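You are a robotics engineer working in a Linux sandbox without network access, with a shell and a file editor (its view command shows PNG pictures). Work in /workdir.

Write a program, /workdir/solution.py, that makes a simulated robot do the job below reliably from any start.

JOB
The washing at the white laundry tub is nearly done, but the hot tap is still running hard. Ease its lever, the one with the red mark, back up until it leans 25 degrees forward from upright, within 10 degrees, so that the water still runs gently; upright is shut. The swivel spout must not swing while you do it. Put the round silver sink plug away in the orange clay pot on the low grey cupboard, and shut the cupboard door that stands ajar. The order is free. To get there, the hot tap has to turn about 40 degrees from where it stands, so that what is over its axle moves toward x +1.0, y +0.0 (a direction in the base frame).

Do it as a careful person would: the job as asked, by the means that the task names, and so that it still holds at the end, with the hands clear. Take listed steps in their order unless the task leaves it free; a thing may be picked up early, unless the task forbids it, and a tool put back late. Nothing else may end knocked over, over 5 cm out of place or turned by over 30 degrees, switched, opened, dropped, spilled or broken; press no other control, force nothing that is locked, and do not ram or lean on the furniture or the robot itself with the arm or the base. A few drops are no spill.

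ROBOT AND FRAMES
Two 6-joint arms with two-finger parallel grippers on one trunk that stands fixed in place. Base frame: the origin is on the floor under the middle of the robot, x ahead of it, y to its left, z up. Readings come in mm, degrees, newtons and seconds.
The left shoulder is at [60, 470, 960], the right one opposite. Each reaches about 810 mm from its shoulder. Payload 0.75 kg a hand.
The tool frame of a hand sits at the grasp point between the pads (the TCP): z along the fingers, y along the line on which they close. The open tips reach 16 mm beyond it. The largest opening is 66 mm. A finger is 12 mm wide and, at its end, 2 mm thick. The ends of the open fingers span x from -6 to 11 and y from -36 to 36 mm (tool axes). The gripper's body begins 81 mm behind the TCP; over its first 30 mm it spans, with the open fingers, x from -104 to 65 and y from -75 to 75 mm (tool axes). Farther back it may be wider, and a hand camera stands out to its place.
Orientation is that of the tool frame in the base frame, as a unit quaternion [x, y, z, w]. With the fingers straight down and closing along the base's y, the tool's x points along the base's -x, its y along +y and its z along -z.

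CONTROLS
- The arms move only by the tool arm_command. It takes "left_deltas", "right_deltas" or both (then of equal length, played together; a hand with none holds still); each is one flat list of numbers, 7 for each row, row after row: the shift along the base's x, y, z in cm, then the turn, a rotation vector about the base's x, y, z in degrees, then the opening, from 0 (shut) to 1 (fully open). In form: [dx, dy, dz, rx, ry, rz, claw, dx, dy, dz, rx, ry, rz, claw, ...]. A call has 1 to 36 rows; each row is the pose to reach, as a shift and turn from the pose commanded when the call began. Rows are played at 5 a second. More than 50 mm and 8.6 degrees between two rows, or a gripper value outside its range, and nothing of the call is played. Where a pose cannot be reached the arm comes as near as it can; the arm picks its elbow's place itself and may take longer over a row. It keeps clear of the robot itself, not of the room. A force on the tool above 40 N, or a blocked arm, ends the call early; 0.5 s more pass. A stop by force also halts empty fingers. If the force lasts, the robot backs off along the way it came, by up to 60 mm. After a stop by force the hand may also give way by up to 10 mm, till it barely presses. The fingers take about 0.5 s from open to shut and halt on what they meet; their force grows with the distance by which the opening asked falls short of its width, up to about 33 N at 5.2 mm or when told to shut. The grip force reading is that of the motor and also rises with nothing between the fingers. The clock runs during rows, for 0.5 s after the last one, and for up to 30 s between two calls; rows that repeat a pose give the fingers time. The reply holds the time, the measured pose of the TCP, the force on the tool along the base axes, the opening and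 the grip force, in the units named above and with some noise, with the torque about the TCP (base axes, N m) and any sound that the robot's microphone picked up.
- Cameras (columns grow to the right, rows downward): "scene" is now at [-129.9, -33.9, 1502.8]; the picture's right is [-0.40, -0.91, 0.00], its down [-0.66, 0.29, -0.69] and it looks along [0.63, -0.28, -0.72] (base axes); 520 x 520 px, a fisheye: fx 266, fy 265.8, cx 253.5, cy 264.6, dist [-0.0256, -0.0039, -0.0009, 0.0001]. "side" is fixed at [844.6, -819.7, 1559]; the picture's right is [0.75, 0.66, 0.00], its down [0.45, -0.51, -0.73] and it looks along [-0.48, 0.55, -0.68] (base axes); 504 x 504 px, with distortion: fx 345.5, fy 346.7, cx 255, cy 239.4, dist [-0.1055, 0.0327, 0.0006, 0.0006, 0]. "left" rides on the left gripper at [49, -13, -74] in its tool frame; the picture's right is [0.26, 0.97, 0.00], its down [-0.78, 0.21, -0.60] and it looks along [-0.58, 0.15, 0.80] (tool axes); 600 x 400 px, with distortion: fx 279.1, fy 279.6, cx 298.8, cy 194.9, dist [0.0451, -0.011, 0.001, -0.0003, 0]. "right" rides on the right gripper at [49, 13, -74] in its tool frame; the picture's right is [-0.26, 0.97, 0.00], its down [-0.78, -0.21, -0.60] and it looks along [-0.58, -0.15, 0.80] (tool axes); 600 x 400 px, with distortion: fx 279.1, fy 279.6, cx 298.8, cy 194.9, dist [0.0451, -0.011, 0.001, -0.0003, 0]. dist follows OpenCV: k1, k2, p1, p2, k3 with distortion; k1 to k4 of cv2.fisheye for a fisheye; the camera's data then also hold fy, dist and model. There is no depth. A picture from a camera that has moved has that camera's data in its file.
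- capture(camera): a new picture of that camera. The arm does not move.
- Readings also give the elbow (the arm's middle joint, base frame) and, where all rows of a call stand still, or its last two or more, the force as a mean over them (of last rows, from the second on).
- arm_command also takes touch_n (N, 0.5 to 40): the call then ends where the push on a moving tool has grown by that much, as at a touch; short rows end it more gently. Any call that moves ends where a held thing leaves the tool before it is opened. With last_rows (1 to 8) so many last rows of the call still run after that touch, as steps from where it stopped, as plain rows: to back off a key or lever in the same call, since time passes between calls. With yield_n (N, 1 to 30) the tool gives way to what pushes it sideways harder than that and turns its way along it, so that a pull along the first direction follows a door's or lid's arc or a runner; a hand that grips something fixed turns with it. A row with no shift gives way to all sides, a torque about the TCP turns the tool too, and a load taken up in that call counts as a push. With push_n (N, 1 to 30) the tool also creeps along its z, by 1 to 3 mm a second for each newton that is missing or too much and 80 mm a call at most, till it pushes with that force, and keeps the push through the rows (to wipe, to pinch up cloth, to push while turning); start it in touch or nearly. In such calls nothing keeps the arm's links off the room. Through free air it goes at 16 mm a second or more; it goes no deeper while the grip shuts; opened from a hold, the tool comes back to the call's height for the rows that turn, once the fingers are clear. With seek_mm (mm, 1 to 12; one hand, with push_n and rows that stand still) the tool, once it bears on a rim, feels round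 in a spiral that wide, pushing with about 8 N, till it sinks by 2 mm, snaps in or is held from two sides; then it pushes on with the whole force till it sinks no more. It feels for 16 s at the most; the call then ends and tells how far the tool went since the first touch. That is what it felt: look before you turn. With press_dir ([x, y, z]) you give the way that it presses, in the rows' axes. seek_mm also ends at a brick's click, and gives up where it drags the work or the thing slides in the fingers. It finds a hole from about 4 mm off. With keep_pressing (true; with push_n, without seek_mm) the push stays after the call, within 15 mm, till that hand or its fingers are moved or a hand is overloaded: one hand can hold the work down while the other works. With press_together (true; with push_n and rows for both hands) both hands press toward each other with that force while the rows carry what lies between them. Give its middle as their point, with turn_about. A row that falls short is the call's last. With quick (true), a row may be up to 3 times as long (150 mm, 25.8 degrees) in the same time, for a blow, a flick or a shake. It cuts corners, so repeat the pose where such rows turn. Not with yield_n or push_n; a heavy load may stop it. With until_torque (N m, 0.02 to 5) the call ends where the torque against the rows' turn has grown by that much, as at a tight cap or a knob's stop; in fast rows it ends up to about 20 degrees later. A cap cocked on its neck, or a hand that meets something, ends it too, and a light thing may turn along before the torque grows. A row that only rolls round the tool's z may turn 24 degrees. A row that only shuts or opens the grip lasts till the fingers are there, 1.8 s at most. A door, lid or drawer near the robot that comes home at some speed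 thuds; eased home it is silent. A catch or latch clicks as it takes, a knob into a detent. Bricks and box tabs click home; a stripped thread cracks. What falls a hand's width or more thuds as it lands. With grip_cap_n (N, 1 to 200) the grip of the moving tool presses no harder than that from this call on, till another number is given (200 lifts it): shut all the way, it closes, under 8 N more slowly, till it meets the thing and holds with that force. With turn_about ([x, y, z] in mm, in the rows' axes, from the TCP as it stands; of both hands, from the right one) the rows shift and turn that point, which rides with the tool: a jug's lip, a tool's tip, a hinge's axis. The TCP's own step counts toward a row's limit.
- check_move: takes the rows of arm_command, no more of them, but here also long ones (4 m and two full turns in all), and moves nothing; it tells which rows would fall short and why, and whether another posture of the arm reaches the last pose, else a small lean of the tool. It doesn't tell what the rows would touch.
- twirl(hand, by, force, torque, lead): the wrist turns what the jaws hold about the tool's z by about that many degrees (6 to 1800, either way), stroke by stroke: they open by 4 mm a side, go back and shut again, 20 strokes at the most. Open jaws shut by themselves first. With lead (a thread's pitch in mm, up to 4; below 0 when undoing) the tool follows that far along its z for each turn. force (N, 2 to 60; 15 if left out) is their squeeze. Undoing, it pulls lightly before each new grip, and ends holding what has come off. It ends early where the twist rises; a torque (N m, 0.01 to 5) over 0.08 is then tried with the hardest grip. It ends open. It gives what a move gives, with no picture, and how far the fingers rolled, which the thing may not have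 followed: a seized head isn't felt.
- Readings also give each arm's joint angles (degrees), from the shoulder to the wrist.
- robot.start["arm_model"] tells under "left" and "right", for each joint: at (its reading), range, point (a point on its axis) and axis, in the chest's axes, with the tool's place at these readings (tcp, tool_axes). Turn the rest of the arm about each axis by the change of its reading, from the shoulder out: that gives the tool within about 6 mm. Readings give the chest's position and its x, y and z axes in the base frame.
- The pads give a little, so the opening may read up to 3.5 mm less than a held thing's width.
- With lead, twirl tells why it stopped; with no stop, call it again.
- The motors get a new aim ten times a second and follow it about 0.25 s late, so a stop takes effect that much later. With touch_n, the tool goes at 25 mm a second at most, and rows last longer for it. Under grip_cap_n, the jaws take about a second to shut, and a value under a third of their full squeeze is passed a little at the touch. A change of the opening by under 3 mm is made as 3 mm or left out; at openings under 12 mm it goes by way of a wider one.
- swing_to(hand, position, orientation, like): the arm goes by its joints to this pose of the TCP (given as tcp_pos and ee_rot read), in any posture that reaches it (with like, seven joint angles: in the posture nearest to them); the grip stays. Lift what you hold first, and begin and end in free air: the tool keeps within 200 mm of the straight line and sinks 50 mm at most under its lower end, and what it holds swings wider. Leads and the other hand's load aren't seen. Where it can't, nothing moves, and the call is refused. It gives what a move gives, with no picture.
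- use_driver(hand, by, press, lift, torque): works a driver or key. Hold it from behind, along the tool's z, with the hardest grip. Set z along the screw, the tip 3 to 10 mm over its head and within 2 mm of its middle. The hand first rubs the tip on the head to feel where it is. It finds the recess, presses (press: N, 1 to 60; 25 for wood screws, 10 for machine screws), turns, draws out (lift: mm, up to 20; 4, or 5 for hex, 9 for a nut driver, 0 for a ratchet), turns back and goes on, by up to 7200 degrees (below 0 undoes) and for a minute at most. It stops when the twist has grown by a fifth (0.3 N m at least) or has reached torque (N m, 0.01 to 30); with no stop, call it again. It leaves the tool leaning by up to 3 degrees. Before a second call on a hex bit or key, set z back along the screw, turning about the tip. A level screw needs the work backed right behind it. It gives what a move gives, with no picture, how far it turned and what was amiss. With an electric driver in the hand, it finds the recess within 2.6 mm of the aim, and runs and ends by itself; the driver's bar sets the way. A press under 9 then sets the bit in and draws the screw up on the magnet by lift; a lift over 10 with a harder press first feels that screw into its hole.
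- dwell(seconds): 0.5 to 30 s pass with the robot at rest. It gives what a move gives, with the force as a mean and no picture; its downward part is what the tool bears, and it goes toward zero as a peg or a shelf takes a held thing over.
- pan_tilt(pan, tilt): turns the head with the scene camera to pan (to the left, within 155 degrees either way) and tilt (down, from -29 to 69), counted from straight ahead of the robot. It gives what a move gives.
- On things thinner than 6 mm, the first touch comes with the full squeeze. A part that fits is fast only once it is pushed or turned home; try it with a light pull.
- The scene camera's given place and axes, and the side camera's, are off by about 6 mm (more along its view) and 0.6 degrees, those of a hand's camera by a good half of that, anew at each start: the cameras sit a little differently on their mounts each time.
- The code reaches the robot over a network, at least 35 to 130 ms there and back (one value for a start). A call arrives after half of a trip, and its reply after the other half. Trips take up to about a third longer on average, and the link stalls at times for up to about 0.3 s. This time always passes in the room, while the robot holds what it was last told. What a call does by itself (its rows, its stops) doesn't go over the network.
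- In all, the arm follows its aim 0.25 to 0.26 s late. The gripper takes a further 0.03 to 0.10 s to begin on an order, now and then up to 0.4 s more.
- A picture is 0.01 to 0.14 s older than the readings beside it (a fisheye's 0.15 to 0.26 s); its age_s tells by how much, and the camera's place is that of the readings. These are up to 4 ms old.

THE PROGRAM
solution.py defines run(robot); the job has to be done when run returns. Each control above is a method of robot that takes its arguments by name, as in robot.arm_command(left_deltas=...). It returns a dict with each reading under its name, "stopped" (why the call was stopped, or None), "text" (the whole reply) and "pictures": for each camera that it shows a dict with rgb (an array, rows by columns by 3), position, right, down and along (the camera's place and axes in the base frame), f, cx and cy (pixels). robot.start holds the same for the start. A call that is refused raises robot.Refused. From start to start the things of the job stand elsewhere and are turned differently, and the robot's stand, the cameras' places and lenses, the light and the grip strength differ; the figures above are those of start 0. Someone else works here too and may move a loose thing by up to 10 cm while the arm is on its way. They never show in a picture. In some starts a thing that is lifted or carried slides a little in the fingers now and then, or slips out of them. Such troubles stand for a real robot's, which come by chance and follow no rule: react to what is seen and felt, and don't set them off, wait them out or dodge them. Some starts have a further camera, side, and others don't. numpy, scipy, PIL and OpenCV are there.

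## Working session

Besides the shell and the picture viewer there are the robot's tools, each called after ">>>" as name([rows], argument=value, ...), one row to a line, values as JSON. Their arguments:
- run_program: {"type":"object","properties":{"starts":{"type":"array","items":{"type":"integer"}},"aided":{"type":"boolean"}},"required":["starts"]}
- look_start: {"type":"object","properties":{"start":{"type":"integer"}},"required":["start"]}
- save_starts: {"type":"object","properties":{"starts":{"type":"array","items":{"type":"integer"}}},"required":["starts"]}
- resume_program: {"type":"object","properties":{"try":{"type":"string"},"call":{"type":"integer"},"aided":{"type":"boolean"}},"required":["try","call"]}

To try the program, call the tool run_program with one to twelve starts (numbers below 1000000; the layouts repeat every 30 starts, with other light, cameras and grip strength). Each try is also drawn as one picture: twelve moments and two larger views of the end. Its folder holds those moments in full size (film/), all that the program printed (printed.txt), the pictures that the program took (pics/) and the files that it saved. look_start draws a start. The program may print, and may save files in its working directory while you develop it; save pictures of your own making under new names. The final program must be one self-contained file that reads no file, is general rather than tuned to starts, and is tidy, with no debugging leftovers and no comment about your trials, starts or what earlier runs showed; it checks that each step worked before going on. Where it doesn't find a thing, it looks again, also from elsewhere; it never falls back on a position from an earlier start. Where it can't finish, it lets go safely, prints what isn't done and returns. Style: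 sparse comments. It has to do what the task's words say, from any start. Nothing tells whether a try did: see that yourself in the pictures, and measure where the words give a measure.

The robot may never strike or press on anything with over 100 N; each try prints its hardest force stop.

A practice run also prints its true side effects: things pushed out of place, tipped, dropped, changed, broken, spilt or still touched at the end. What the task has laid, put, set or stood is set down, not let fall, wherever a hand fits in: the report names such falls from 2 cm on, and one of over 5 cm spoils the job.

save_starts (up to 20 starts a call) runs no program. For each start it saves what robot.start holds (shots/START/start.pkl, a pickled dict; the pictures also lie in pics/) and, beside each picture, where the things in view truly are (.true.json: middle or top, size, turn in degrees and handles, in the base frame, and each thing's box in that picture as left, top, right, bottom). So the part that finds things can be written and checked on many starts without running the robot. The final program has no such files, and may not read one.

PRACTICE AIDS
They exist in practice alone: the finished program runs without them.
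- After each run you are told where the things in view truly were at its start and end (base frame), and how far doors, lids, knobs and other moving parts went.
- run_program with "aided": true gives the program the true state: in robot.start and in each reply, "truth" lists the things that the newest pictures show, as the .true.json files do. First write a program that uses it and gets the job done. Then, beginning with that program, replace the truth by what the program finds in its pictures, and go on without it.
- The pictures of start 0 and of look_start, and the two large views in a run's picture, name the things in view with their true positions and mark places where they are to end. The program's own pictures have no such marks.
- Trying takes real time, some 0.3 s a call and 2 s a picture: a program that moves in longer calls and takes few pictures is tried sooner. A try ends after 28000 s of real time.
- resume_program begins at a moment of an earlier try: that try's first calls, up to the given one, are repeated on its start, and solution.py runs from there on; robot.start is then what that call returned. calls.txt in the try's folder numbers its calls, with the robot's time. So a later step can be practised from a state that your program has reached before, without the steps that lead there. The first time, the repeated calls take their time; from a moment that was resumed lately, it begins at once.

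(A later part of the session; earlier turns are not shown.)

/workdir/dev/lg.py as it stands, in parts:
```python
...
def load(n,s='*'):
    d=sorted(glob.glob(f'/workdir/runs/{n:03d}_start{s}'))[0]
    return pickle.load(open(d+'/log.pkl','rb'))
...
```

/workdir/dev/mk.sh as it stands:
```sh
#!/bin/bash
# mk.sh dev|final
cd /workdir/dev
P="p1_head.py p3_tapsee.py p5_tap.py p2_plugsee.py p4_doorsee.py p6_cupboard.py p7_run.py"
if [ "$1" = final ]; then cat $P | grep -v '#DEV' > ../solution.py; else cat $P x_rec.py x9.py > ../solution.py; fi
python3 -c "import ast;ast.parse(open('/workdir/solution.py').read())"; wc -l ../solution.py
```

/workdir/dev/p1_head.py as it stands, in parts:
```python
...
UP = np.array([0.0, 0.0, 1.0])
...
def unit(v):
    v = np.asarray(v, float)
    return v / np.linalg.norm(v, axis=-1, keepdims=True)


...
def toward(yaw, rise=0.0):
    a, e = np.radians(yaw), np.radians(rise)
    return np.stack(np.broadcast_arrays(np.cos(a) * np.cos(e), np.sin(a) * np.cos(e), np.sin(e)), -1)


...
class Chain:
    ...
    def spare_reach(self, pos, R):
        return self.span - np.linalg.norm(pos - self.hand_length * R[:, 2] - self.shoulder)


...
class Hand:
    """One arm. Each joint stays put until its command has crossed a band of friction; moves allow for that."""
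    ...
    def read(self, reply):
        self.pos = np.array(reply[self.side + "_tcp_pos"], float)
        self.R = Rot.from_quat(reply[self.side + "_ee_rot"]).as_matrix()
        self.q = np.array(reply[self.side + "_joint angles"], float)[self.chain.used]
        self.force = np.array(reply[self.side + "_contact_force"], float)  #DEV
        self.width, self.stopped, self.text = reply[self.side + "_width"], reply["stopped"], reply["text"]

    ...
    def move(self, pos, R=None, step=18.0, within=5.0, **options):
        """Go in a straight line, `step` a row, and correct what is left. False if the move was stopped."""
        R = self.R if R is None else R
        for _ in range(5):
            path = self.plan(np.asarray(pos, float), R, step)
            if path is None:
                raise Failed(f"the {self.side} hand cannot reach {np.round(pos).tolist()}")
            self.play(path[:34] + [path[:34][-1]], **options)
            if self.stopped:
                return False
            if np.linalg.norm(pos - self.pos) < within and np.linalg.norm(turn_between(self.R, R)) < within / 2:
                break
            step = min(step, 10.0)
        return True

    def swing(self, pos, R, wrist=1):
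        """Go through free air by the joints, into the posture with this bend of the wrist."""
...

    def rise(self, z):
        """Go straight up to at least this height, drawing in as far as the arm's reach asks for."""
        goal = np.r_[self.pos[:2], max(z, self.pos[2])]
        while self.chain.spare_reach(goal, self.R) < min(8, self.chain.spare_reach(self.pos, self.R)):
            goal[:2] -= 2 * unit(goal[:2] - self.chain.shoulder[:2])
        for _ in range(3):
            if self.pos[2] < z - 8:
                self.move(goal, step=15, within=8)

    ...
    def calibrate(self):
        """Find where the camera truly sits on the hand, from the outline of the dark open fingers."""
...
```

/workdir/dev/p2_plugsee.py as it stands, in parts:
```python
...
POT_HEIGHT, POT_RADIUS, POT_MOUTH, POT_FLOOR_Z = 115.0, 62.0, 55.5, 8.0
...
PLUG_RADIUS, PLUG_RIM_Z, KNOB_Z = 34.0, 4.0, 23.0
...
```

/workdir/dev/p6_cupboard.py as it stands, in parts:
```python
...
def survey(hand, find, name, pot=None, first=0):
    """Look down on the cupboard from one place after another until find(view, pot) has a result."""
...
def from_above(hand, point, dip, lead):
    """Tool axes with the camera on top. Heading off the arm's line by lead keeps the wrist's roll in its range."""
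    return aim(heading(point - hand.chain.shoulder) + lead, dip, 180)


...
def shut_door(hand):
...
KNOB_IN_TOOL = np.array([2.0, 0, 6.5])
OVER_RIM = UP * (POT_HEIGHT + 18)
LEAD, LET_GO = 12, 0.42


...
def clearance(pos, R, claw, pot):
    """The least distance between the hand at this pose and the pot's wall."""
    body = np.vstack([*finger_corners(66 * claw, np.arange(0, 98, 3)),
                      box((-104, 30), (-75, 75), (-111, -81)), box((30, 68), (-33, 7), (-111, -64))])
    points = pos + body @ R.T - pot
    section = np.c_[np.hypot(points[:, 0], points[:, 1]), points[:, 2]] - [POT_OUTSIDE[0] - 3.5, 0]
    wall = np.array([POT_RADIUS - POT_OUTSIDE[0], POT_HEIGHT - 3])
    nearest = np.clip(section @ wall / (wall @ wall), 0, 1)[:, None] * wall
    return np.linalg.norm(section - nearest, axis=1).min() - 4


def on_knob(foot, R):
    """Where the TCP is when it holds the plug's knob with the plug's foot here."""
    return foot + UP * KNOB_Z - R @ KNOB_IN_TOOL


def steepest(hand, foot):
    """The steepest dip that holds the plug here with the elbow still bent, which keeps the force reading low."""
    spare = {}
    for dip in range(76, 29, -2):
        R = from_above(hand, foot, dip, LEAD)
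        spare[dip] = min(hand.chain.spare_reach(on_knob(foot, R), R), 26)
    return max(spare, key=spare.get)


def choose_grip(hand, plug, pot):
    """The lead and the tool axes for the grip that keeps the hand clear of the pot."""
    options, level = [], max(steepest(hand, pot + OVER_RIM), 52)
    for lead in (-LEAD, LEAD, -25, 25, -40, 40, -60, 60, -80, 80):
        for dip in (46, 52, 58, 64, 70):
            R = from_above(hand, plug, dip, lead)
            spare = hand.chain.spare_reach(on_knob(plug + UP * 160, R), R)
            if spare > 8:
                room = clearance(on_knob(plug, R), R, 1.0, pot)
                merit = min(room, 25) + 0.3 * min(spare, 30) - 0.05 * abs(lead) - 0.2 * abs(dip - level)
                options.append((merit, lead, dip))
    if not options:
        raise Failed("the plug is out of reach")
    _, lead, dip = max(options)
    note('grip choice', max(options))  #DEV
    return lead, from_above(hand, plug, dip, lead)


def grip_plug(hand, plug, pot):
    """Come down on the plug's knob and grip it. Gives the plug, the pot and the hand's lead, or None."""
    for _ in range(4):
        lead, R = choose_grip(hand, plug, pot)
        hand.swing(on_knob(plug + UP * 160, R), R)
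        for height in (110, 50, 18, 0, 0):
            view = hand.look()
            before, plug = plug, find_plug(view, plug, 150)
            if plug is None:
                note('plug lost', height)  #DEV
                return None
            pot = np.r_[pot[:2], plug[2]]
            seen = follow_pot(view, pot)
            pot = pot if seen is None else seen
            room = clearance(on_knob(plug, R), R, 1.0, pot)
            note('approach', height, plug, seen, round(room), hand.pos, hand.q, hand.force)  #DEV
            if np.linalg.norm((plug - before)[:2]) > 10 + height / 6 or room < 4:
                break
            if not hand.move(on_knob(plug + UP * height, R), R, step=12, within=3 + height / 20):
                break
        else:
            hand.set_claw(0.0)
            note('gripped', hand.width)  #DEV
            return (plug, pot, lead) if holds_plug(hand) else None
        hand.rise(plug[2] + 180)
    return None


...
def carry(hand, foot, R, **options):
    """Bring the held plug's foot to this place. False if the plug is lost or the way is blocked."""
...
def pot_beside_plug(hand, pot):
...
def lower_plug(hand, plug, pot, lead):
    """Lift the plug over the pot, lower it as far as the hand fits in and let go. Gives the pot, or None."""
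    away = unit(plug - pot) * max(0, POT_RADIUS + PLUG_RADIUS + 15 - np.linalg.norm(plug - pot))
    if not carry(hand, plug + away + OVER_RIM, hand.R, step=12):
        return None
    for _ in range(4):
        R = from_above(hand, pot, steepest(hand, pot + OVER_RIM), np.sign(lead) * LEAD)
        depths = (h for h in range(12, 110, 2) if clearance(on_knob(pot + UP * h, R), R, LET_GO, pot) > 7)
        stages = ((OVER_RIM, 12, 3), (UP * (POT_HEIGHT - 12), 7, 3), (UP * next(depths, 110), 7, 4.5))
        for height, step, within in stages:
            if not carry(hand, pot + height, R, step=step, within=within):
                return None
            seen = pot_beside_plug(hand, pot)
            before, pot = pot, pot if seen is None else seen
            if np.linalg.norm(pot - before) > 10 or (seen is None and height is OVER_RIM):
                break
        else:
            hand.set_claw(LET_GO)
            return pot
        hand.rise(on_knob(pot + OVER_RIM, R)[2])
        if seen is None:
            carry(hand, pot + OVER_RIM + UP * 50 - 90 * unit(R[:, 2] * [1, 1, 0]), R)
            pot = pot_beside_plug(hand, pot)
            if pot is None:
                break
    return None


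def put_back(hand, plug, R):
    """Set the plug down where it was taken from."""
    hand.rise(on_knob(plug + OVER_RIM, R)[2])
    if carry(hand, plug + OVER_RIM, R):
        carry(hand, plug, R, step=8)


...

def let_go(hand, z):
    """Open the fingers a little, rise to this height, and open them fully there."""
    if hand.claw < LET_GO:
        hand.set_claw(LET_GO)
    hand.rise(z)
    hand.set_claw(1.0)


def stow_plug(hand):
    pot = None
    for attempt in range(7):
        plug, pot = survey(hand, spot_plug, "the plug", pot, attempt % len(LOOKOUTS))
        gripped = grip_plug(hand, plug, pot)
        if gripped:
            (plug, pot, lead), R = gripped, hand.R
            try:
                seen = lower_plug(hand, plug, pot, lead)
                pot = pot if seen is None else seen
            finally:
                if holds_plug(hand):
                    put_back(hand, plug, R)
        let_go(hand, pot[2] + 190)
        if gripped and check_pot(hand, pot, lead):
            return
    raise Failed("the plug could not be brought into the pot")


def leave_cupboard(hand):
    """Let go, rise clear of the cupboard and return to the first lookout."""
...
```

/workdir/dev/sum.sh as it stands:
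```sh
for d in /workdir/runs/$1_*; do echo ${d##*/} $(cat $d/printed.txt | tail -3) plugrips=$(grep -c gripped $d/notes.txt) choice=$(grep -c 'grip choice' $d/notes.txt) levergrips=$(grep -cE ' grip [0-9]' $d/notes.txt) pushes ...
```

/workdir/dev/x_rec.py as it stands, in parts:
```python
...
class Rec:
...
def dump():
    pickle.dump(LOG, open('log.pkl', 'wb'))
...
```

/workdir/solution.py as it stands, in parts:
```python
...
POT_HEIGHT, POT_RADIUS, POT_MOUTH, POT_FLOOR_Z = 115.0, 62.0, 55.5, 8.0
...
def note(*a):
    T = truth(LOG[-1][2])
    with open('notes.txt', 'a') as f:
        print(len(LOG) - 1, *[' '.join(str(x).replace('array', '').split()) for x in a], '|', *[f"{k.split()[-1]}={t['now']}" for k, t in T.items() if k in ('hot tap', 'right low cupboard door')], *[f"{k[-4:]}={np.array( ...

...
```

View /workdir/dev/m1.png

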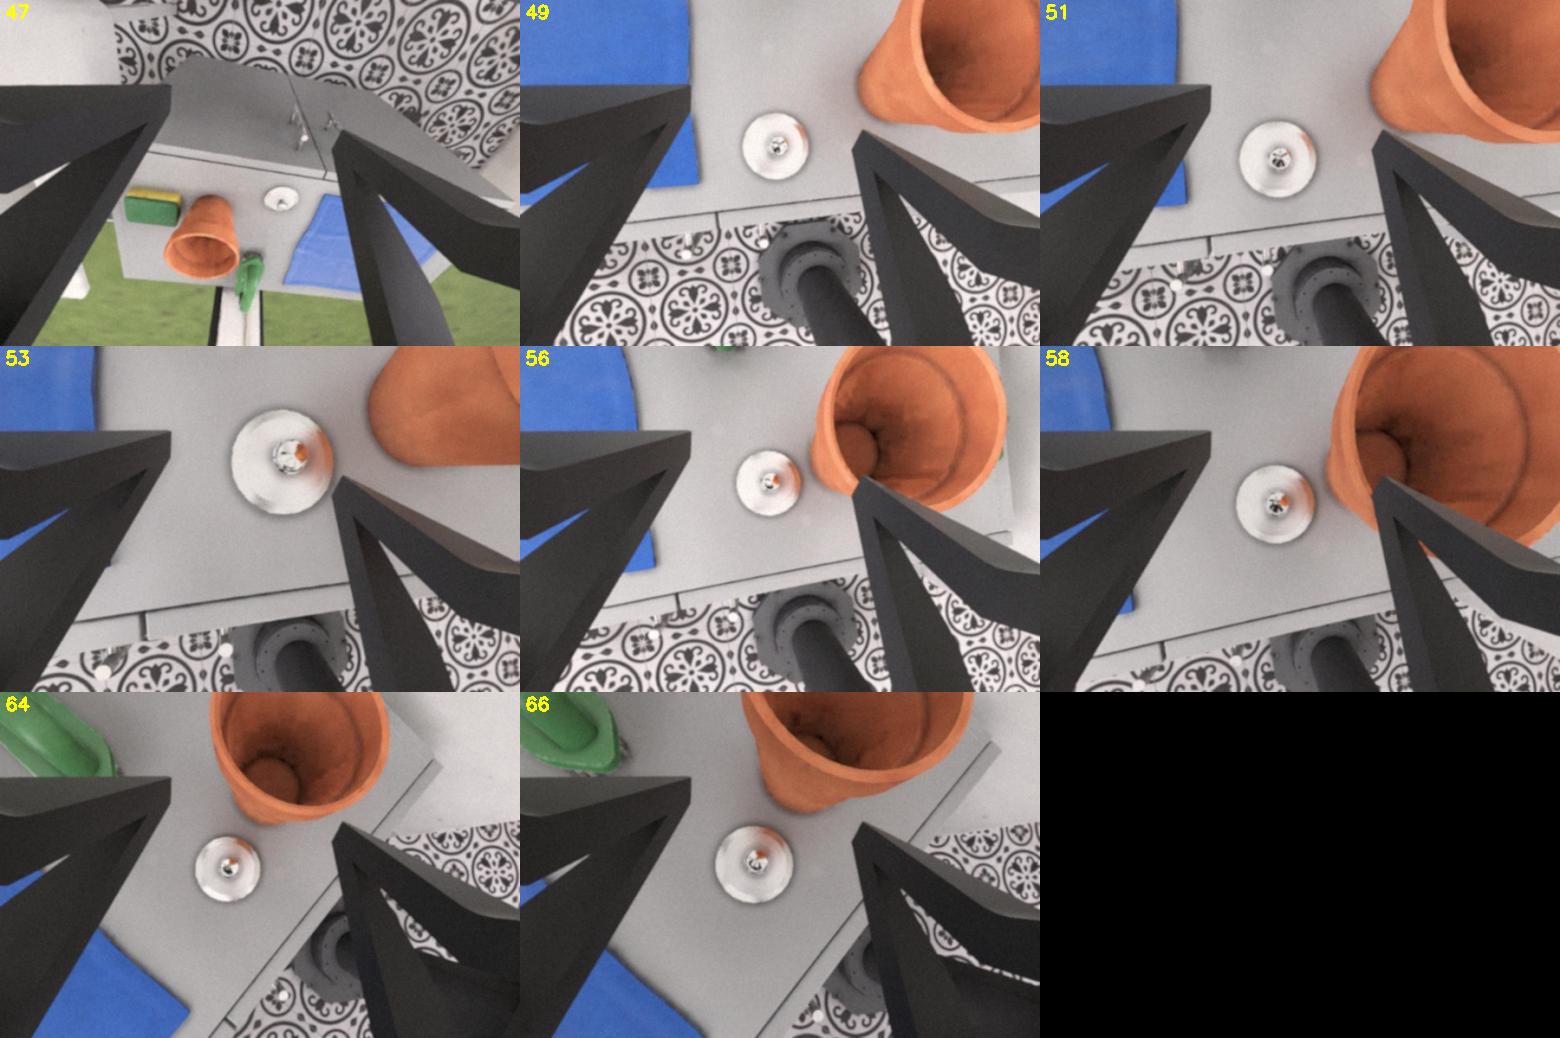

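```bash
cd /workdir/dev; cat p5_tap.py; cat x9.py; python3 - <<'E'
# how far do plays fall short of what they ask, in logged runs?
import pickle,numpy as np,glob
np.set_printoptions(linewidth=200, precision=1, suppress=True)
out=[]
for d in sorted(glob.glob('/workdir/runs/02[34]_start*')):
    L=pickle.load(open(d+'/log.pkl','rb'))
    last=L[0][2]
    for i,(n,kw,r,t) in enumerate(L):
        if n=='arm_command':
            s='left' if 'left_deltas' in kw else 'right'
            want=np.array(kw[s+'_deltas'][-7:-4])*10
            got=np.array(r[s+'_tcp_pos'])-last[s+'_tcp_pos']
            out.append((np.linalg.norm(want-got),d[-12:],i,s,want,got,r['stopped'] is not None))
        if 'left_tcp_pos' in r: last=r
out.sort(key=lambda o:-o[0])
for o in out[:14]: print(round(o[0],1),*o[1:])
E
```

```text
# ---------------------------------------------------------------- the tap

LEAN_WANTED = 25.0
GRIP_RADIUS, GRIP_YAW, LEVER_TRAILS = 63.0, -11.0, 2.0
PINCH = np.array([3.0, 0, 13.5])
TAP_LOOKOUTS = [((340, 240, 70), -15), ((340, 300, 110), -28), ((340, 80, 110), -15), ((320, 250, 70), 15)]


def see_tap(hand, expected=None, lean=None):
    """The tap in a new picture from the hand, or None."""
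    view = hand.look()
    spots, near, far = list(red_spots(view)), 200, 800
    if expected is not None:
        distance = np.linalg.norm(expected - view.pos)
        spots = [s for s in spots if np.linalg.norm(view.pos + view.rays(s) * distance - expected) < 60]
        near, far = 0.8 * distance, 1.25 * distance
    taps = [Tap(view, spot, near, far, lean) for spot in spots]
    note('see_tap', [(round(t.fit, 2), str(t.mark), str(turn_between(np.eye(3), t.axes)), str(np.round(t.lean(), 2))) for t in taps])  #DEV
    return max((tap for tap in taps if tap.fit > 0.25), key=lambda tap: tap.fit, default=None)


def search_tap(hand):
    for offset, yaw in TAP_LOOKOUTS:
        hand.swing(hand.chain.shoulder + offset, aim(yaw, 30), wrist=-1)
        tap = see_tap(hand)
        if tap:
            return tap
    raise Failed("the tap with the red mark is not to be seen")


def read_lean(hand, tap):
    """Look at the lever from the side of its mark: the tap as seen from there, and the lever's lean."""
    for bearing, rise, distance in ((32, 10, 290), (26, 16, 270), (36, 14, 330)):
        R = aim(2 - bearing, 13 + rise)
        hand.move(tap.mark + distance * toward(180 - bearing, rise) - R @ hand.lens, R, step=25, within=12)
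        seen = see_tap(hand, tap.mark)
        if seen:
            tap, (lean, fit) = seen, seen.lean()
            if fit > 0.2:
                return tap, lean
    raise Failed("the hot lever's angle cannot be seen")


def turn_lever(hand, tap, lean):
    """Pinch the lever, carry it along its arc to the wanted lean, let go and draw back."""
    back, from_afar = -toward(GRIP_YAW), tap
    for gap in (110, 40):
        R = tap.axes @ aim(GRIP_YAW, 7)
        before = tap.lever(lean, GRIP_RADIUS) + gap * back
        hand.move(np.r_[before[:2], tap.mark[2] + 18] - R @ PINCH, R)
        tap = see_tap(hand, tap.mark, lean) or tap
    if tap is from_afar:
        return tap

    def pitched(done):
        # The wrist rises as the lever does: a shoulder that slid forward would add its friction to the force reading.
        return tap.axes @ aim(GRIP_YAW, 18 * done**2 - 14)

    def bearing():
        arm = hand.pos + hand.R @ PINCH - tap.mark
        return np.degrees(np.arctan2(-arm[0], arm[2]))

    hand.move(tap.lever(lean, GRIP_RADIUS) - pitched(0) @ PINCH, pitched(0), step=8, within=3)
    hand.set_claw(0.0, grip_cap_n=25)
    note('grip', hand.width, hand.pos, hand.q, hand.force); hand.look()  #DEV
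    offset, now = lean - bearing() + np.sign(lean - LEAN_WANTED) * LEVER_TRAILS, lean
    for _ in range(8):
        if abs(LEAN_WANTED - now) < 2 or hand.width < 6:
            break
        goal = now + np.clip(LEAN_WANTED - now, -10, 10)
        R = pitched((goal - lean) / (LEAN_WANTED - lean))
        shift = on_lever(goal, GRIP_RADIUS) - on_lever(now, GRIP_RADIUS)
        hand.move(hand.pos + shift + (hand.R - R) @ PINCH, R, step=3, within=np.inf)
        now = bearing() + offset
        note('turn', round(now, 1), hand.pos + hand.R @ PINCH - tap.lever(now, GRIP_RADIUS), hand.width, hand.force, hand.q, hand.stopped or '')  #DEV
    hand.set_claw(1.0)
    hand.move(hand.pos + 90 * back, within=12)
    return tap


def ease_tap(hand):
    tap, lean = read_lean(hand, search_tap(hand))
    for _ in range(4):
        tap, lean = read_lean(hand, turn_lever(hand, tap, lean))
        if abs(lean - LEAN_WANTED) < 5:
            return
    raise Failed(f"the hot lever leans by {lean:.0f} degrees")


def leave_tap(hand):
    """Let go, draw back from the tap and return to the arm's rest."""
    hand.set_claw(1.0)
    offset, yaw = TAP_LOOKOUTS[0]
    lookout = hand.chain.shoulder + offset
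    if hand.pos[0] > lookout[0] + 250:
        hand.move(hand.pos - 90 * toward(GRIP_YAW), within=15)
    hand.move(lookout, aim(yaw, 30), step=30, within=25)
    hand.swing(*hand.home)



job = run
def run(robot):
    try:
        job(Rec(robot))
    finally:
        dump()
87.1 023_start109 61 left [ -3.1   4.8 137.6] [-0.1  1.8 50.6] True
86.8 4_start10088 76 left [-11.8  14.1 132.4] [-2.9  4.2 46.7] True
60.9 4_start10088 59 left [ -3.5   0.9 -64.7] [ 7.7 -8.7 -5.7] False
55.6 4_start10088 60 left [ -7.3  11.9 -53.3] [0.7 0.  0.4] True
41.3 4_start11199 67 left [ -1.3   1.3 -43.4] [ 2.4 -0.7 -2.3] False
38.1 24_start3422 68 left [ -3.   -0.5 -51.7] [ -0.6  -1.7 -13.7] False
36.9 4_start10088 109 left [ -2.4  -1.2 -44. ] [-0.6 -1.9 -7.2] False
35.2 24_start5644 67 left [  2.5  -0.2 -58.4] [  3.3  -0.6 -23.2] False
35.1 24_start8977 53 left [ -0.8   0.8 129.5] [-0.9  0.2 94.4] False
35.0 4_start11199 71 left [ -1.4   0.8 106.1] [-1.8 -0.7 71.1] False
34.2 24_start2311 71 left [-2.3  3.1 94.4] [-0.3 -0.4 60.4] False
31.0 023_start119 99 left [ -7.6  -3.5 -55.5] [ -5.   -2.9 -24.6] False
30.2 4_start11199 14 right [ 5.   3.5 35.8] [ 5.2 -0.3  5.9] False
30.0 24_start6755 82 left [-1.2  1.1 94.5] [-1.2 -1.9 64.7] False
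```

```bash
cd /workdir/dev; cp p6_cupboard.py p6_v2.bak; cp p1_head.py p1_v2.bak; python3 - <<'E'
s=open('p6_cupboard.py').read()
def rep(a,b):
    global s
    assert s.count(a)==1,a
    s=s.replace(a,b)
rep('''OVER_RIM = UP * (POT_HEIGHT + 18)
''','''OVER_RIM = UP * (POT_HEIGHT + 18)
WAY_DOWN = np.linspace(OVER_RIM, 0, 25)
''')
rep('''"""The least distance between the hand at this pose and the pot's wall."""''','''"""The least distance between the pot's wall and the hand at this place, or at any of these places."""''')
rep('''    points = pos + body @ R.T - pot
''','''    points = (np.reshape(pos, (-1, 1, 3)) + body @ R.T - pot).reshape(-1, 3)
''')
rep('''    """The lead and the tool axes for the grip that keeps the hand clear of the pot."""''','''    """The lead, the tool axes and the clearance of the grip that keeps the hand best clear of the pot."""''')
rep('''                room = clearance(on_knob(plug, R), R, 1.0, pot)
                merit''','''                room = clearance(on_knob(plug + WAY_DOWN, R), R, 1.0, pot)
                merit''')
rep("options.append((merit, lead, dip))","options.append((merit, lead, dip, room))")
rep("_, lead, dip = max(options)","_, lead, dip, room = max(options)")
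rep("return lead, from_above(hand, plug, dip, lead)","return lead, from_above(hand, plug, dip, lead), room")
rep("lead, R = choose_grip(hand, plug, pot)","lead, R, planned = choose_grip(hand, plug, pot)")
rep('''            room = clearance(on_knob(plug, R), R, 1.0, pot)
            note''','''            room = clearance(on_knob(plug + WAY_DOWN, R), R, 1.0, pot)
            note''')
rep("or room < 4:","or room < np.clip(planned - 6, 3, 12):")
open('p6_cupboard.py','w').write(s)
s=open('p1_head.py').read()
rep('''        """Go in a straight line, `step` a row, and correct what is left. False if the move was stopped."""''','''        """Go in a straight line, `step` a row, and correct what is left. False if stopped or held back."""''')
rep('''            if self.stopped:
                return False
            if np.linalg.norm(pos - self.pos) < within and np''','''            miss = np.linalg.norm(pos - self.pos)
            if miss > 18 and len(path) <= 34: note('short', round(miss), self.force)  #DEV
            if self.stopped or (miss > 40 and len(path) <= 34):
                return False
            if miss < within and np''')
open('p1_head.py','w').write(s)
E
./mk.sh dev
cat > g7.py <<'E'
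import sys,pickle,numpy as np,time
sys.path.insert(0,'/workdir')
import solution as S
S.note=lambda *a:None
L=pickle.load(open('/workdir/runs/024_start10088/log.pkl','rb'))
class Rb: start=L[0][2]
h=S.Hand(Rb,'left')
t=time.time()
for pot in ([602,60,800],[640,10,800],[531,60,800],[570,100,800]):
    pot=np.array(pot,float)
    for d in (78,90,105,130):
        row=[]
        for a in (0,30,60,90,120,150,180):
            plug=pot+d*S.toward(a)
            try:
                lead,R,room=S.choose_grip(h,plug,pot); row.append(f"{room:4.0f}/{lead:3d}/{np.degrees(np.arcsin(-R[2,2])):2.0f}")
            except S.Failed: row.append('     ---   ')
        print(pot[:2],d,' '.join(row))
print(time.time()-t)
E
python3 g7.py
```

```text
1012 ../solution.py
[602.  60.] 78      ---      -4/-12/46   -4/-12/52    1/-40/52   12/-25/46    9/ 12/52   11/ 40/46
[602.  60.] 90      ---         ---      -4/ 12/52   23/-60/46   22/-25/46   20/ 12/52   22/ 40/46
[602.  60.] 105      ---         ---       5/-25/46   25/-40/52   28/-12/52   34/ 12/52   26/ 25/52
[602.  60.] 130      ---         ---      27/-25/46   34/-12/52   39/ 12/52   59/ 12/52   42/ 12/52
[640.  10.] 78      ---         ---         ---      -4/-12/46   12/-25/46   11/ 12/46    2/ 25/46
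[640.  10.] 90      ---         ---         ---       4/-25/46   23/-25/46   22/ 12/46   21/ 40/46
[640.  10.] 105      ---         ---         ---      17/-25/46   29/-12/52   35/ 12/52   26/ 25/52
[640.  10.] 130      ---         ---         ---      35/-12/52   39/ 12/52   59/ 12/52   42/ 12/52
[531.  60.] 78   -4/-12/46   -4/ 12/52   -4/-12/64    9/-60/52    9/-25/52   12/ 12/46    9/ 40/52
[531.  60.] 90   -4/ 12/46   -4/ 12/52    7/-60/46   20/-60/52   21/-25/46   22/ 12/46   19/ 40/52
[531.  60.] 105   -4/-12/46   -4/ 12/52   20/-60/46   27/-40/52   31/-12/52   24/ 12/58   32/ 40/52
[531.  60.] 130      ---       0/-25/46   35/-40/58   28/-12/70   34/ 12/70   30/ 12/70   25/ 12/64
[570. 100.] 78   -4/ 12/46   -4/-12/52   -4/-12/64   12/-60/46   11/-25/46    9/ 12/52   12/ 40/46
[570. 100.] 90   -4/ 12/46   -4/ 12/52   -4/ 12/64   22/-60/46   21/-25/46   20/ 12/52   22/ 40/46
[570. 100.] 105      ---      -4/ 12/46   17/-60/46   24/-60/58   27/-12/52   24/ 12/58   27/ 25/52
[570. 100.] 130      ---      -4/-12/46   33/-40/52   28/-12/64   39/ 12/64   39/ 12/64   27/ 12/64
19.41734528541565
```

```bash
cd /workdir/dev; python3 - <<'E'
import glob,re,numpy as np
np.set_printoptions(linewidth=200, precision=0, suppress=True)
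def vec(s): return np.array([float(x) for x in s.split()])
n=0
for f in sorted(glob.glob('/workdir/runs/0*/notes.txt')):
    first=pot=plug=None; moved=False
    for l in open(f):
        m=re.match(r'\d+ approach (\d+) \[([^\]]*)\] (\[([^\]]*)\]|None)',l)
        if m:
            plug=vec(m.group(2))
            if first is None: first=plug
            if m.group(4): pot=vec(m.group(4))
        m=re.match(r'\d+ survey the plug \[([^\]]*)\] \[([^\]]*)\]',l)
        if m and first is None: s0=vec(m.group(2))-vec(m.group(1))
        if ' gripped ' in l and pot is not None:
            n+=1
            d=(plug-pot)[:2]
            if np.linalg.norm(d-s0[:2])>22: print(f.split('/')[3],'pot',pot[:2],'plug',plug[:2],'dist',round(np.linalg.norm(d)),'bearing',round(np.degrees(np.arctan2(d[1],d[0]))),'rel.move',d-s0[:2])
            break
print(n)
E
```

```text
015_start15 pot [552.  60.] plug [608. 169.] dist 123 bearing 63 rel.move [ 39. -11.]
015_start18 pot [616.  59.] plug [612. 142.] dist 83 bearing 92 rel.move [ 93. -42.]
016_start34 pot [573.   4.] plug [540. 190.] dist 189 bearing 100 rel.move [10. 20.]
016_start39 pot [638.  53.] plug [576. 137.] dist 105 bearing 126 rel.move [ 48. -51.]
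016_start40 pot [581.  51.] plug [569. 134.] dist 84 bearing 98 rel.move [-54. -51.]
016_start41 pot [574.  75.] plug [595. 169.] dist 96 bearing 77 rel.move [ 75. -24.]
020_start33 pot [620.  55.] plug [624. 166.] dist 111 bearing 88 rel.move [ 71. -14.]
022_start29 pot [564.  99.] plug [565. 252.] dist 154 bearing 89 rel.move [ -9. -22.]
024_start10088 pot [609.  50.] plug [579. 145.] dist 100 bearing 108 rel.move [ 35. -35.]
024_start5644 pot [574.  -0.] plug [541. 189.] dist 191 bearing 100 rel.move [11. 24.]
024_start8977 pot [592.  53.] plug [572. 162.] dist 110 bearing 101 rel.move [-54. -28.]
68
```

```bash
cd /workdir/dev; python3 - <<'E'
s=open('p6_cupboard.py').read()
def rep(a,b):
    global s
    assert s.count(a)==1,a
    s=s.replace(a,b)
rep('''WAY_DOWN = np.linspace(OVER_RIM, 0, 25)
''','')
rep('''def steepest(hand, foot):''','''def slant(point, pot):
    """The way up from this point, per mm of height. Beside the pot it leans away from the flaring wall."""
    out = (point - pot) * [1, 1, 0]
    gap = np.linalg.norm(out)
    return UP + unit(out) * (125 - gap) / OVER_RIM[2] if POT_RADIUS < gap < 125 else UP


def room_on_way(plug, R, pot):
    """The open hand's clearance all the way down to the plug."""
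    return clearance(on_knob(plug + np.arange(0, 130, 5)[:, None] * slant(plug, pot), R), R, 1.0, pot)


def steepest(hand, foot):''')
rep('''            spare = hand.chain.spare_reach(on_knob(plug + UP * 160, R), R)
            if spare > 8:
                room = clearance(on_knob(plug + WAY_DOWN, R), R, 1.0, pot)
''','''            spare = hand.chain.spare_reach(on_knob(plug + 160 * slant(plug, pot), R), R)
            if spare > 8:
                room = room_on_way(plug, R, pot)
''')
rep("hand.swing(on_knob(plug + UP * 160, R), R)","hand.swing(on_knob(plug + 160 * slant(plug, pot), R), R)")
rep("room = clearance(on_knob(plug + WAY_DOWN, R), R, 1.0, pot)","room = room_on_way(plug, R, pot)")
rep("if not hand.move(on_knob(plug + UP * height, R), R, step=12, within=3 + height / 20):","if not hand.move(on_knob(plug + height * slant(plug, pot), R), R, step=12, within=3 + height / 20):")
rep("        hand.rise(plug[2] + 180)\n","        hand.rise(plug[2] + 180, slant(hand.pos, pot))\n")
rep('''    away = unit(plug - pot) * max(0, POT_RADIUS + PLUG_RADIUS + 15 - np.linalg.norm(plug - pot))
    if not carry(hand, plug + away + OVER_RIM, hand.R, step=12):
''','''    if not carry(hand, plug + OVER_RIM[2] * slant(plug, pot), hand.R, step=12):
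''')
rep('''def put_back(hand, plug, R):''','''def put_back(hand, plug, pot, R):''')
rep('''    hand.rise(on_knob(plug + OVER_RIM, R)[2])
    if carry(hand, plug + OVER_RIM, R):
''','''    hand.rise(on_knob(plug + OVER_RIM, R)[2], slant(hand.pos, pot))
    if carry(hand, plug + OVER_RIM[2] * slant(plug, pot), R):
''')
rep("put_back(hand, plug, R)","put_back(hand, plug, pot, R)")
rep('''def let_go(hand, z):''','''def let_go(hand, z, way=UP):''')
rep('''    hand.rise(z)
''','''    hand.rise(z, way)
''')
rep("let_go(hand, pot[2] + 190)","let_go(hand, pot[2] + 190, slant(hand.pos, pot))")
open('p6_cupboard.py','w').write(s)
s=open('p1_head.py').read()
rep('''    def rise(self, z):
        """Go straight up to at least this height, drawing in as far as the arm's reach asks for."""
        goal = np.r_[self.pos[:2], max(z, self.pos[2])]
''','''    def rise(self, z, way=UP):
        """Go up this way to at least this height, drawing in as far as the arm's reach asks for."""
        goal = self.pos + way * max(z - self.pos[2], 0)
''')
open('p1_head.py','w').write(s)
E
./mk.sh dev; sed -i 's/(0,30,60,90,120,150,180)/(30,45,60,75,90,120,150,180)/' g7.py; python3 g7.py
```

```text
1022 ../solution.py
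[602.  60.] 78      ---      -4/ 12/46   -4/ 12/52   10/-40/46   16/-40/46   18/-25/46   18/ 12/46   18/ 40/46
[602.  60.] 90      ---      -4/ 12/46    4/-25/46   20/-40/46   28/-40/46   28/-12/46   30/ 12/46   26/ 25/46
[602.  60.] 105      ---      -4/ 12/46   12/-25/46   29/-40/46   30/-25/52   28/ 12/52   34/ 12/52   29/ 25/52
[602.  60.] 130      ---      -2/-12/46   27/-25/46   25/-12/52   35/-12/52   39/ 12/52   59/ 12/52   42/ 12/52
[640.  10.] 78      ---         ---         ---      -4/ 12/46   11/-25/46   18/-25/46   18/ 12/46   18/ 40/46
[640.  10.] 90      ---         ---         ---       8/-12/46   21/-25/46   29/-12/46   30/ 12/46   26/ 25/46
[640.  10.] 105      ---         ---         ---      16/-12/46   25/-12/52   29/ 12/52   35/ 12/52   29/ 25/52
[640.  10.] 130      ---         ---         ---      30/-12/46   35/-12/52   40/ 12/52   59/ 12/52   42/ 12/52
[531.  60.] 78   -4/ 12/46   -4/ 12/58   14/-60/46   17/-60/46   18/-60/46   18/-25/46   18/ 12/46   18/ 40/46
[531.  60.] 90   -4/-12/46    7/-40/46   24/-60/46   29/-60/46   28/-40/46   29/-12/46   30/ 12/46   29/ 40/46
[531.  60.] 105   -4/-12/46   15/-40/46   24/-40/52   24/-40/58   25/-12/52   24/ 12/58   24/ 12/58   27/ 25/52
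[531.  60.] 130    0/-25/46   30/-40/46   35/-40/58   25/-25/70   28/-12/70   34/ 12/70   30/ 12/70   25/ 12/64
[570. 100.] 78   -4/ 12/46   -4/ 12/52    2/-40/52   17/-60/46   18/-60/46   18/-25/46   18/ 12/46   18/ 40/46
[570. 100.] 90   -4/ 12/46   -4/-12/52   12/-40/52   28/-60/46   28/-40/46   28/-12/46   30/ 12/46   26/ 25/46
[570. 100.] 105   -4/ 12/46   10/-40/46   22/-40/46   24/-40/58   24/-25/58   25/ 12/58   24/ 12/58   30/ 25/52
[570. 100.] 130   -4/-12/46   26/-40/46   33/-40/52   25/-25/64   28/-12/64   39/ 12/64   39/ 12/64   27/ 12/64
26.651004552841187
```

>>> run_program(starts=[10088,18,40,41,39,15])

```text
start 10088: the program ran to its end; ended at 123 s after 81 calls; force stops 0; side effects: none; picture: runs/025_start10088/film.png
truly, at the start (base frame, mm): hot tap middle [815.0, -416.0, 919.0], turned to 65.0 degrees (shut 0.0, open 85.0); plug middle [547.0, 193.0, 813.0], turned -79.0 degrees; clay pot middle [602.0, 60.0, 858.0], turned -180.0 degrees; right low cupboard door middle [391.0, 46.0, 441.0], turned to 25.0 degrees (shut 0.0, open 108.0); tap spout middle [756.0, -480.0, 1130.0], turned to 0.0 degrees (shut 0.0, open 60.0); sponge middle [602.0, -50.0, 816.0]
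truly, at the end (base frame, mm): hot tap middle [825.0, -416.0, 929.0], turned to 25.2 degrees (shut 0.0, open 85.0); plug middle [603.0, 59.0, 821.0], turned -90.0 degrees; clay pot middle [602.0, 60.0, 858.0], turned -180.0 degrees; right low cupboard door middle [476.0, 61.0, 441.0], turned to -0.0 degrees (shut 0.0, open 108.0); tap spout middle [756.0, -480.0, 1130.0], turned to 0.0 degrees (shut 0.0, open 60.0); sponge middle [602.0, -50.0, 816.0]
truly, parts that move: hot tap turns from 0 (shut) to 85 (open) degrees: 65 at the start, 25.2 to 65.1 on the way, 25.2 at the end; right low cupboard door turns from 0 (shut) to 108 (open) degrees: 25 at the start, 0 to 25 on the way, -0 at the end; tap spout turns from 0 (shut) to 60 (open) degrees: 0 at the start, 0 to 0 on the way, 0 at the end; cold tap turns from 0 (shut) to 85 (open) degrees: 0 at the start, 0 to 0 on the way, 0 at the end

start 18: the program ran to its end; ended at 147 s after 94 calls; force stops 0; side effects: none; picture: runs/025_start18/film.png
truly, at the start (base frame, mm): hot tap middle [815.0, -416.0, 919.0], turned to 65.0 degrees (shut 0.0, open 85.0); plug middle [527.0, 188.0, 813.0], turned 71.0 degrees; clay pot middle [618.0, 60.0, 858.0], turned -180.0 degrees; right low cupboard door middle [391.0, 46.0, 441.0], turned to 25.0 degrees (shut 0.0, open 108.0); tap spout middle [756.0, -480.0, 1130.0], turned to 0.0 degrees (shut 0.0, open 60.0)
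truly, at the end (base frame, mm): hot tap middle [825.0, -416.0, 929.0], turned to 25.2 degrees (shut 0.0, open 85.0); plug middle [618.0, 60.0, 821.0], turned 60.0 degrees; clay pot middle [618.0, 60.0, 858.0], turned -180.0 degrees; right low cupboard door middle [476.0, 61.0, 441.0], turned to -0.0 degrees (shut 0.0, open 108.0); tap spout middle [756.0, -480.0, 1130.0], turned to 0.0 degrees (shut 0.0, open 60.0)
truly, parts that move: hot tap turns from 0 (shut) to 85 (open) degrees: 65 at the start, 19.1 to 65 on the way, 25.2 at the end; right low cupboard door turns from 0 (shut) to 108 (open) degrees: 25 at the start, -0 to 25 on the way, -0 at the end; tap spout turns from 0 (shut) to 60 (open) degrees: 0 at the start, 0 to 0 on the way, 0 at the end; cold tap turns from 0 (shut) to 85 (open) degrees: 0 at the start, 0 to 0 on the way, 0 at the end

start 40: the program ran to its end; ended at 106 s after 74 calls; force stops 0; side effects: none; picture: runs/025_start40/film.png
truly, at the start (base frame, mm): hot tap middle [815.0, -417.0, 919.0], turned to 65.0 degrees (shut 0.0, open 85.0); plug middle [624.0, 188.0, 813.0], turned 37.0 degrees; clay pot middle [592.0, 60.0, 858.0], turned 180.0 degrees; right low cupboard door middle [391.0, 46.0, 441.0], turned to 25.0 degrees (shut 0.0, open 108.0); tap spout middle [756.0, -480.0, 1130.0], turned to 0.0 degrees (shut 0.0, open 60.0); sponge middle [592.0, -50.0, 816.0]
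truly, at the end (base frame, mm): hot tap middle [824.0, -417.0, 928.0], turned to 27.6 degrees (shut 0.0, open 85.0); plug middle [592.0, 61.0, 821.0], turned 37.0 degrees; clay pot middle [592.0, 61.0, 858.0], turned -180.0 degrees; right low cupboard door middle [476.0, 61.0, 441.0], turned to 0.0 degrees (shut 0.0, open 108.0); tap spout middle [756.0, -480.0, 1130.0], turned to 0.0 degrees (shut 0.0, open 60.0); sponge middle [592.0, -50.0, 816.0]
truly, parts that move: hot tap turns from 0 (shut) to 85 (open) degrees: 65 at the start, 27.6 to 65 on the way, 27.6 at the end; right low cupboard door turns from 0 (shut) to 108 (open) degrees: 25 at the start, 0 to 25 on the way, 0 at the end; tap spout turns from 0 (shut) to 60 (open) degrees: 0 at the start, 0 to 0 on the way, 0 at the end; cold tap turns from 0 (shut) to 85 (open) degrees: 0 at the start, 0 to 0 on the way, 0 at the end; left low cupboard door turns from 0 (shut) to 108 (open) degrees: 0 at the start, 0 to 0 on the way, 0 at the end

start 41: the program ran to its end; ended at 125 s after 83 calls; force stops 0; side effects: none; picture: runs/025_start41/film.png
truly, at the start (base frame, mm): hot tap middle [815.0, -367.0, 919.0], turned to 65.0 degrees (shut 0.0, open 85.0); plug middle [520.0, 193.0, 813.0], turned 167.0 degrees; clay pot middle [570.0, 74.0, 858.0], turned 180.0 degrees; right low cupboard door middle [391.0, 96.0, 441.0], turned to 25.0 degrees (shut 0.0, open 108.0); tap spout middle [756.0, -430.0, 1130.0], turned to 0.0 degrees (shut 0.0, open 60.0); sponge middle [570.0, -36.0, 816.0]
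truly, at the end (base frame, mm): hot tap middle [825.0, -367.0, 929.0], turned to 25.5 degrees (shut 0.0, open 85.0); plug middle [570.0, 74.0, 821.0], turned 168.0 degrees; clay pot middle [570.0, 74.0, 858.0], turned 180.0 degrees; right low cupboard door middle [476.0, 111.0, 441.0], turned to -0.0 degrees (shut 0.0, open 108.0); tap spout middle [756.0, -430.0, 1130.0], turned to 0.0 degrees (shut 0.0, open 60.0); sponge middle [570.0, -36.0, 816.0]
truly, parts that move: hot tap turns from 0 (shut) to 85 (open) degrees: 65 at the start, 25.5 to 65.1 on the way, 25.5 at the end; right low cupboard door turns from 0 (shut) to 108 (open) degrees: 25 at the start, -0 to 25 on the way, -0 at the end; tap spout turns from 0 (shut) to 60 (open) degrees: 0 at the start, 0 to 0 on the way, 0 at the end; cold tap turns from 0 (shut) to 85 (open) degrees: 0 at the start, 0 to 0 on the way, 0 at the end

start 39: the program ran to its end; ended at 106 s after 71 calls; force stops 0; side effects: none; picture: runs/025_start39/film.png
truly, at the start (base frame, mm): hot tap middle [815.0, -416.0, 919.0], turned to 65.0 degrees (shut 0.0, open 85.0); plug middle [538.0, 201.0, 813.0], turned -110.0 degrees; clay pot middle [638.0, 60.0, 858.0], turned -180.0 degrees; right low cupboard door middle [391.0, 46.0, 441.0], turned to 25.0 degrees (shut 0.0, open 108.0); tap spout middle [756.0, -480.0, 1130.0], turned to 0.0 degrees (shut 0.0, open 60.0)
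truly, at the end (base frame, mm): hot tap middle [825.0, -416.0, 929.0], turned to 25.3 degrees (shut 0.0, open 85.0); plug middle [637.0, 60.0, 821.0], turned -122.0 degrees; clay pot middle [638.0, 60.0, 858.0], turned 180.0 degrees; right low cupboard door middle [476.0, 61.0, 441.0], turned to 0.0 degrees (shut 0.0, open 108.0); tap spout middle [756.0, -480.0, 1130.0], turned to 0.0 degrees (shut 0.0, open 60.0)
truly, parts that move: hot tap turns from 0 (shut) to 85 (open) degrees: 65 at the start, 25.3 to 65.1 on the way, 25.3 at the end; right low cupboard door turns from 0 (shut) to 108 (open) degrees: 25 at the start, 0 to 25 on the way, 0 at the end; tap spout turns from 0 (shut) to 60 (open) degrees: 0 at the start, 0 to 0 on the way, 0 at the end; cold tap turns from 0 (shut) to 85 (open) degrees: 0 at the start, 0 to 0 on the way, 0 at the end

start 15: the program ran to its end; ended at 132 s after 89 calls; force stops 0; side effects: none; picture: runs/025_start15/film.png
truly, at the start (base frame, mm): hot tap middle [815.0, -416.0, 919.0], turned to 65.0 degrees (shut 0.0, open 85.0); plug middle [571.0, 183.0, 813.0], turned -114.0 degrees; clay pot middle [549.0, 60.0, 858.0], turned -180.0 degrees; right low cupboard door middle [391.0, 46.0, 441.0], turned to 25.0 degrees (shut 0.0, open 108.0); tap spout middle [756.0, -480.0, 1130.0], turned to 0.0 degrees (shut 0.0, open 60.0); sponge middle [549.0, -50.0, 816.0]
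truly, at the end (base frame, mm): hot tap middle [825.0, -416.0, 929.0], turned to 26.8 degrees (shut 0.0, open 85.0); plug middle [549.0, 60.0, 821.0], turned -116.0 degrees; clay pot middle [549.0, 60.0, 858.0], turned 180.0 degrees; right low cupboard door middle [476.0, 61.0, 441.0], turned to 0.0 degrees (shut 0.0, open 108.0); tap spout middle [756.0, -480.0, 1130.0], turned to 0.0 degrees (shut 0.0, open 60.0); sponge middle [549.0, -50.0, 816.0]
truly, parts that move: hot tap turns from 0 (shut) to 85 (open) degrees: 65 at the start, 19.9 to 65.1 on the way, 26.8 at the end; right low cupboard door turns from 0 (shut) to 108 (open) degrees: 25 at the start, 0 to 25 on the way, 0 at the end; tap spout turns from 0 (shut) to 60 (open) degrees: 0 at the start, 0 to 0 on the way, 0 at the end; cold tap turns from 0 (shut) to 85 (open) degrees: 0 at the start, 0 to 0 on the way, 0 at the end
```

```bash
cd /workdir/dev; bash sum.sh 025; for s in 10088 18 40 41 39 15; do echo == $s; grep -E "survey the plug|grip choice|approach|gripped|short|plug lost" /workdir/runs/025_start$s/notes.txt | sed -E 's/\] (-?[0-9]+) \[.*/] room \1/; s/None (-?[0-9]+) \[.*/None room \1/' | cut -c1-130; done
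```

```text
025_start10088 plugrips=1 choice=2 levergrips=1 pushes=1 checks=0.74 0
025_start15 plugrips=1 choice=1 levergrips=2 pushes=1 checks=0.71 0
025_start18 plugrips=1 choice=2 levergrips=2 pushes=1 checks=0.72 0
025_start39 plugrips=1 choice=1 levergrips=1 pushes=1 checks=0.75 0
025_start40 plugrips=1 choice=2 levergrips=1 pushes=1 checks=0.74 0
025_start41 plugrips=1 choice=2 levergrips=1 pushes=1 checks=0.73 0
== 10088
46 survey the plug [610.3 77.5 808.4] [546.1 207.1 808.4] |
46 grip choice (33.4, 12, 52, 50.15967908643623) |
48 approach 110 [549.8 185.9 799.4] [606.8 53.6 799.4] room 49
50 approach 50 [547.6 184.6 800.1] [604. 52.5 800.1] room 48
52 approach 18 [622.3 188.8 802.3] [602.1 51. 802.3] room 19
53 grip choice (33.4, -12, 52, 39.90045902023663) |
55 approach 110 [622.3 193. 796.8] [604.9 55.9 796.8] room 40
57 approach 50 [621.9 192.2 797.4] [603.8 56. 797.4] room 39
59 approach 18 [621.3 191.6 798.3] [602.9 54.8 798.3] room 39
61 approach 0 [620.8 191.8 798.2] None room 40
63 approach 0 [620.6 191.8 798.8] None room 40
66 gripped 18.7 |
== 18
60 survey the plug [626.1 68. 809.1] [528.6 193.4 809.1] |
60 grip choice (33.4, 12, 52, 69.95173351053192) |
62 approach 110 [530.1 184.4 799. ] [619.7 54.7 799. ] room 67
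64 approach 50 [528.2 182.7 799.8] [617.7 53.6 799.8] room 67
66 approach 18 [581.8 168.3 802.1] None room 27
67 grip choice (33.4, 12, 52, 26.772925203825853) |
69 approach 110 [605.2 167.7 800. ] [619.8 55.8 800. ] room 14
71 approach 50 [603.3 166.9 799.2] [616.9 56.1 799.2] room 13
73 approach 18 [601.1 165.3 799.9] None room 14
75 approach 0 [600.6 164.8 800.6] None room 14
77 approach 0 [599.8 164.1 800.6] None room 14
79 gripped 19.4 |
== 40
45 survey the plug [605.7 79.6 795.4] [648.7 214. 795.4] |
45 grip choice (33.0, -12, 58, 26.123575590529935) |
47 approach 110 [617.9 195.8 791.5] [582.2 67.1 791.5] room 21
47 grip choice (32.75, -25, 58, 35.0257673479911) |
49 approach 110 [617.3 193.4 789.8] [582.9 60.7 789.8] room 39
51 approach 50 [617.9 190.8 790.2] [582.8 58.8 790.2] room 38
53 approach 18 [618.6 186.4 790.8] [582.5 62.3 790.8] room 30
55 approach 0 [619.4 184.3 791.4] [582.7 61.3 791.4] room 29
57 approach 0 [619.6 183.3 791.8] None room 28
59 gripped 19.1 |
== 41
46 survey the plug [563.4 67.5 795.7] [509.5 185.1 795.7] |
46 grip choice (33.0, 12, 64, 34.95875182509386) |
48 approach 110 [517.7 190.8 797.6] [570. 73. 797.6] room 34
50 approach 50 [518.7 191.5 797.9] [570.8 74.8 797.9] room 33
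52 plug lost 18 |
56 survey the plug [566.8 65.6 798.4] [606.7 188. 798.4] |
56 grip choice (31.95, -25, 58, 29.244415310900266) |
58 approach 110 [614.9 194.4 798.9] [571.5 72.4 798.9] room 29
60 approach 50 [615.1 195.6 799.4] [571.2 72.8 799.4] room 29
62 approach 18 [615.4 197.1 800. ] [571.8 71.8 800. ] room 32
64 approach 0 [615.6 197.8 800. ] None room 32
66 approach 0 [615.5 198.4 800.1] None room 33
68 gripped 18.9 |
== 39
46 survey the plug [649.6 82.4 813.4] [539. 216.4 813.4] |
46 grip choice (33.4, 12, 52, 84.12666865935607) |
48 approach 110 [541.5 194.5 799.5] [644.1 55.2 799.5] room 82
50 approach 50 [538.9 192.8 799.6] [640.8 53.4 799.6] room 82
52 approach 18 [537.3 191.8 800. ] [639.3 48.9 800. ] room 84
54 approach 0 [536.1 191.7 800.2] [636.4 51. 800.2] room 81
56 approach 0 [535.6 191.4 800.2] None room 82
58 gripped 19.5 |
== 15
64 survey the plug [556.2 49. 813.7] [573.9 169.2 813.7] |
64 grip choice (32.35, -25, 58, 31.758854758419943) |
66 approach 110 [578.7 179.2 800.5] [554. 54.7 800.5] room 33
68 approach 50 [576.2 180.2 800.4] [554.2 57.8 800.4] room 32
70 approach 18 [573.6 180.3 800.7] [552.7 59.4 800.7] room 31
72 approach 0 [572.2 180.2 801.5] None room 32
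74 approach 0 [571.7 180.4 801.6] None room 32
76 gripped 19.4 |
```

```bash
cd /workdir/dev; cat > x10.py <<'E'

def job(robot):
    left = Hand(robot, "left")
    left.calibrate()
    shut_door(left); leave_cupboard(left)
    for _ in range(3):
        plug, pot = survey(left, spot_plug, "the plug")
        got = grip_plug(left, plug, pot)
        if not got:
            let_go(left, pot[2] + 190); continue
        plug, pot, lead = got
        k = int(abs(robot.start['left_tcp_pos'][0] * 10 + robot.start['left_tcp_pos'][1] * 10)) % 4
        d, a = [(80, 88), (80, 110), (82, 135), (86, 80)][k]
        if pot[0] > 610: a = max(a, 92)
        place = pot + d * toward(a)
        _, R, room = choose_grip(left, place, pot)
        note('PLACE', d, a, place, room)
        if not carry(left, plug + OVER_RIM[2] * slant(plug, pot), left.R, step=12):
            let_go(left, pot[2] + 190); continue
        left.swing(on_knob(place + 160 * slant(place, pot), R), R)
        seen = pot_beside_plug(left, pot)
        if seen is not None: pot = seen; place = pot + d * toward(a)
        put_back(left, place, pot, R)
        let_go(left, pot[2] + 190, slant(left.pos, pot))
        break
    note('NOW STOW')
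    try:
        stow_plug(left)
    except Failed as e:
        print('failed', e)
    leave_cupboard(left)

def run(robot):
    try:
        job(Rec(robot))
    finally:
        dump()
E
cat p1_head.py p3_tapsee.py p5_tap.py p2_plugsee.py p4_doorsee.py p6_cupboard.py x_rec.py x10.py > ../solution.py
```

```text
(no output)
```

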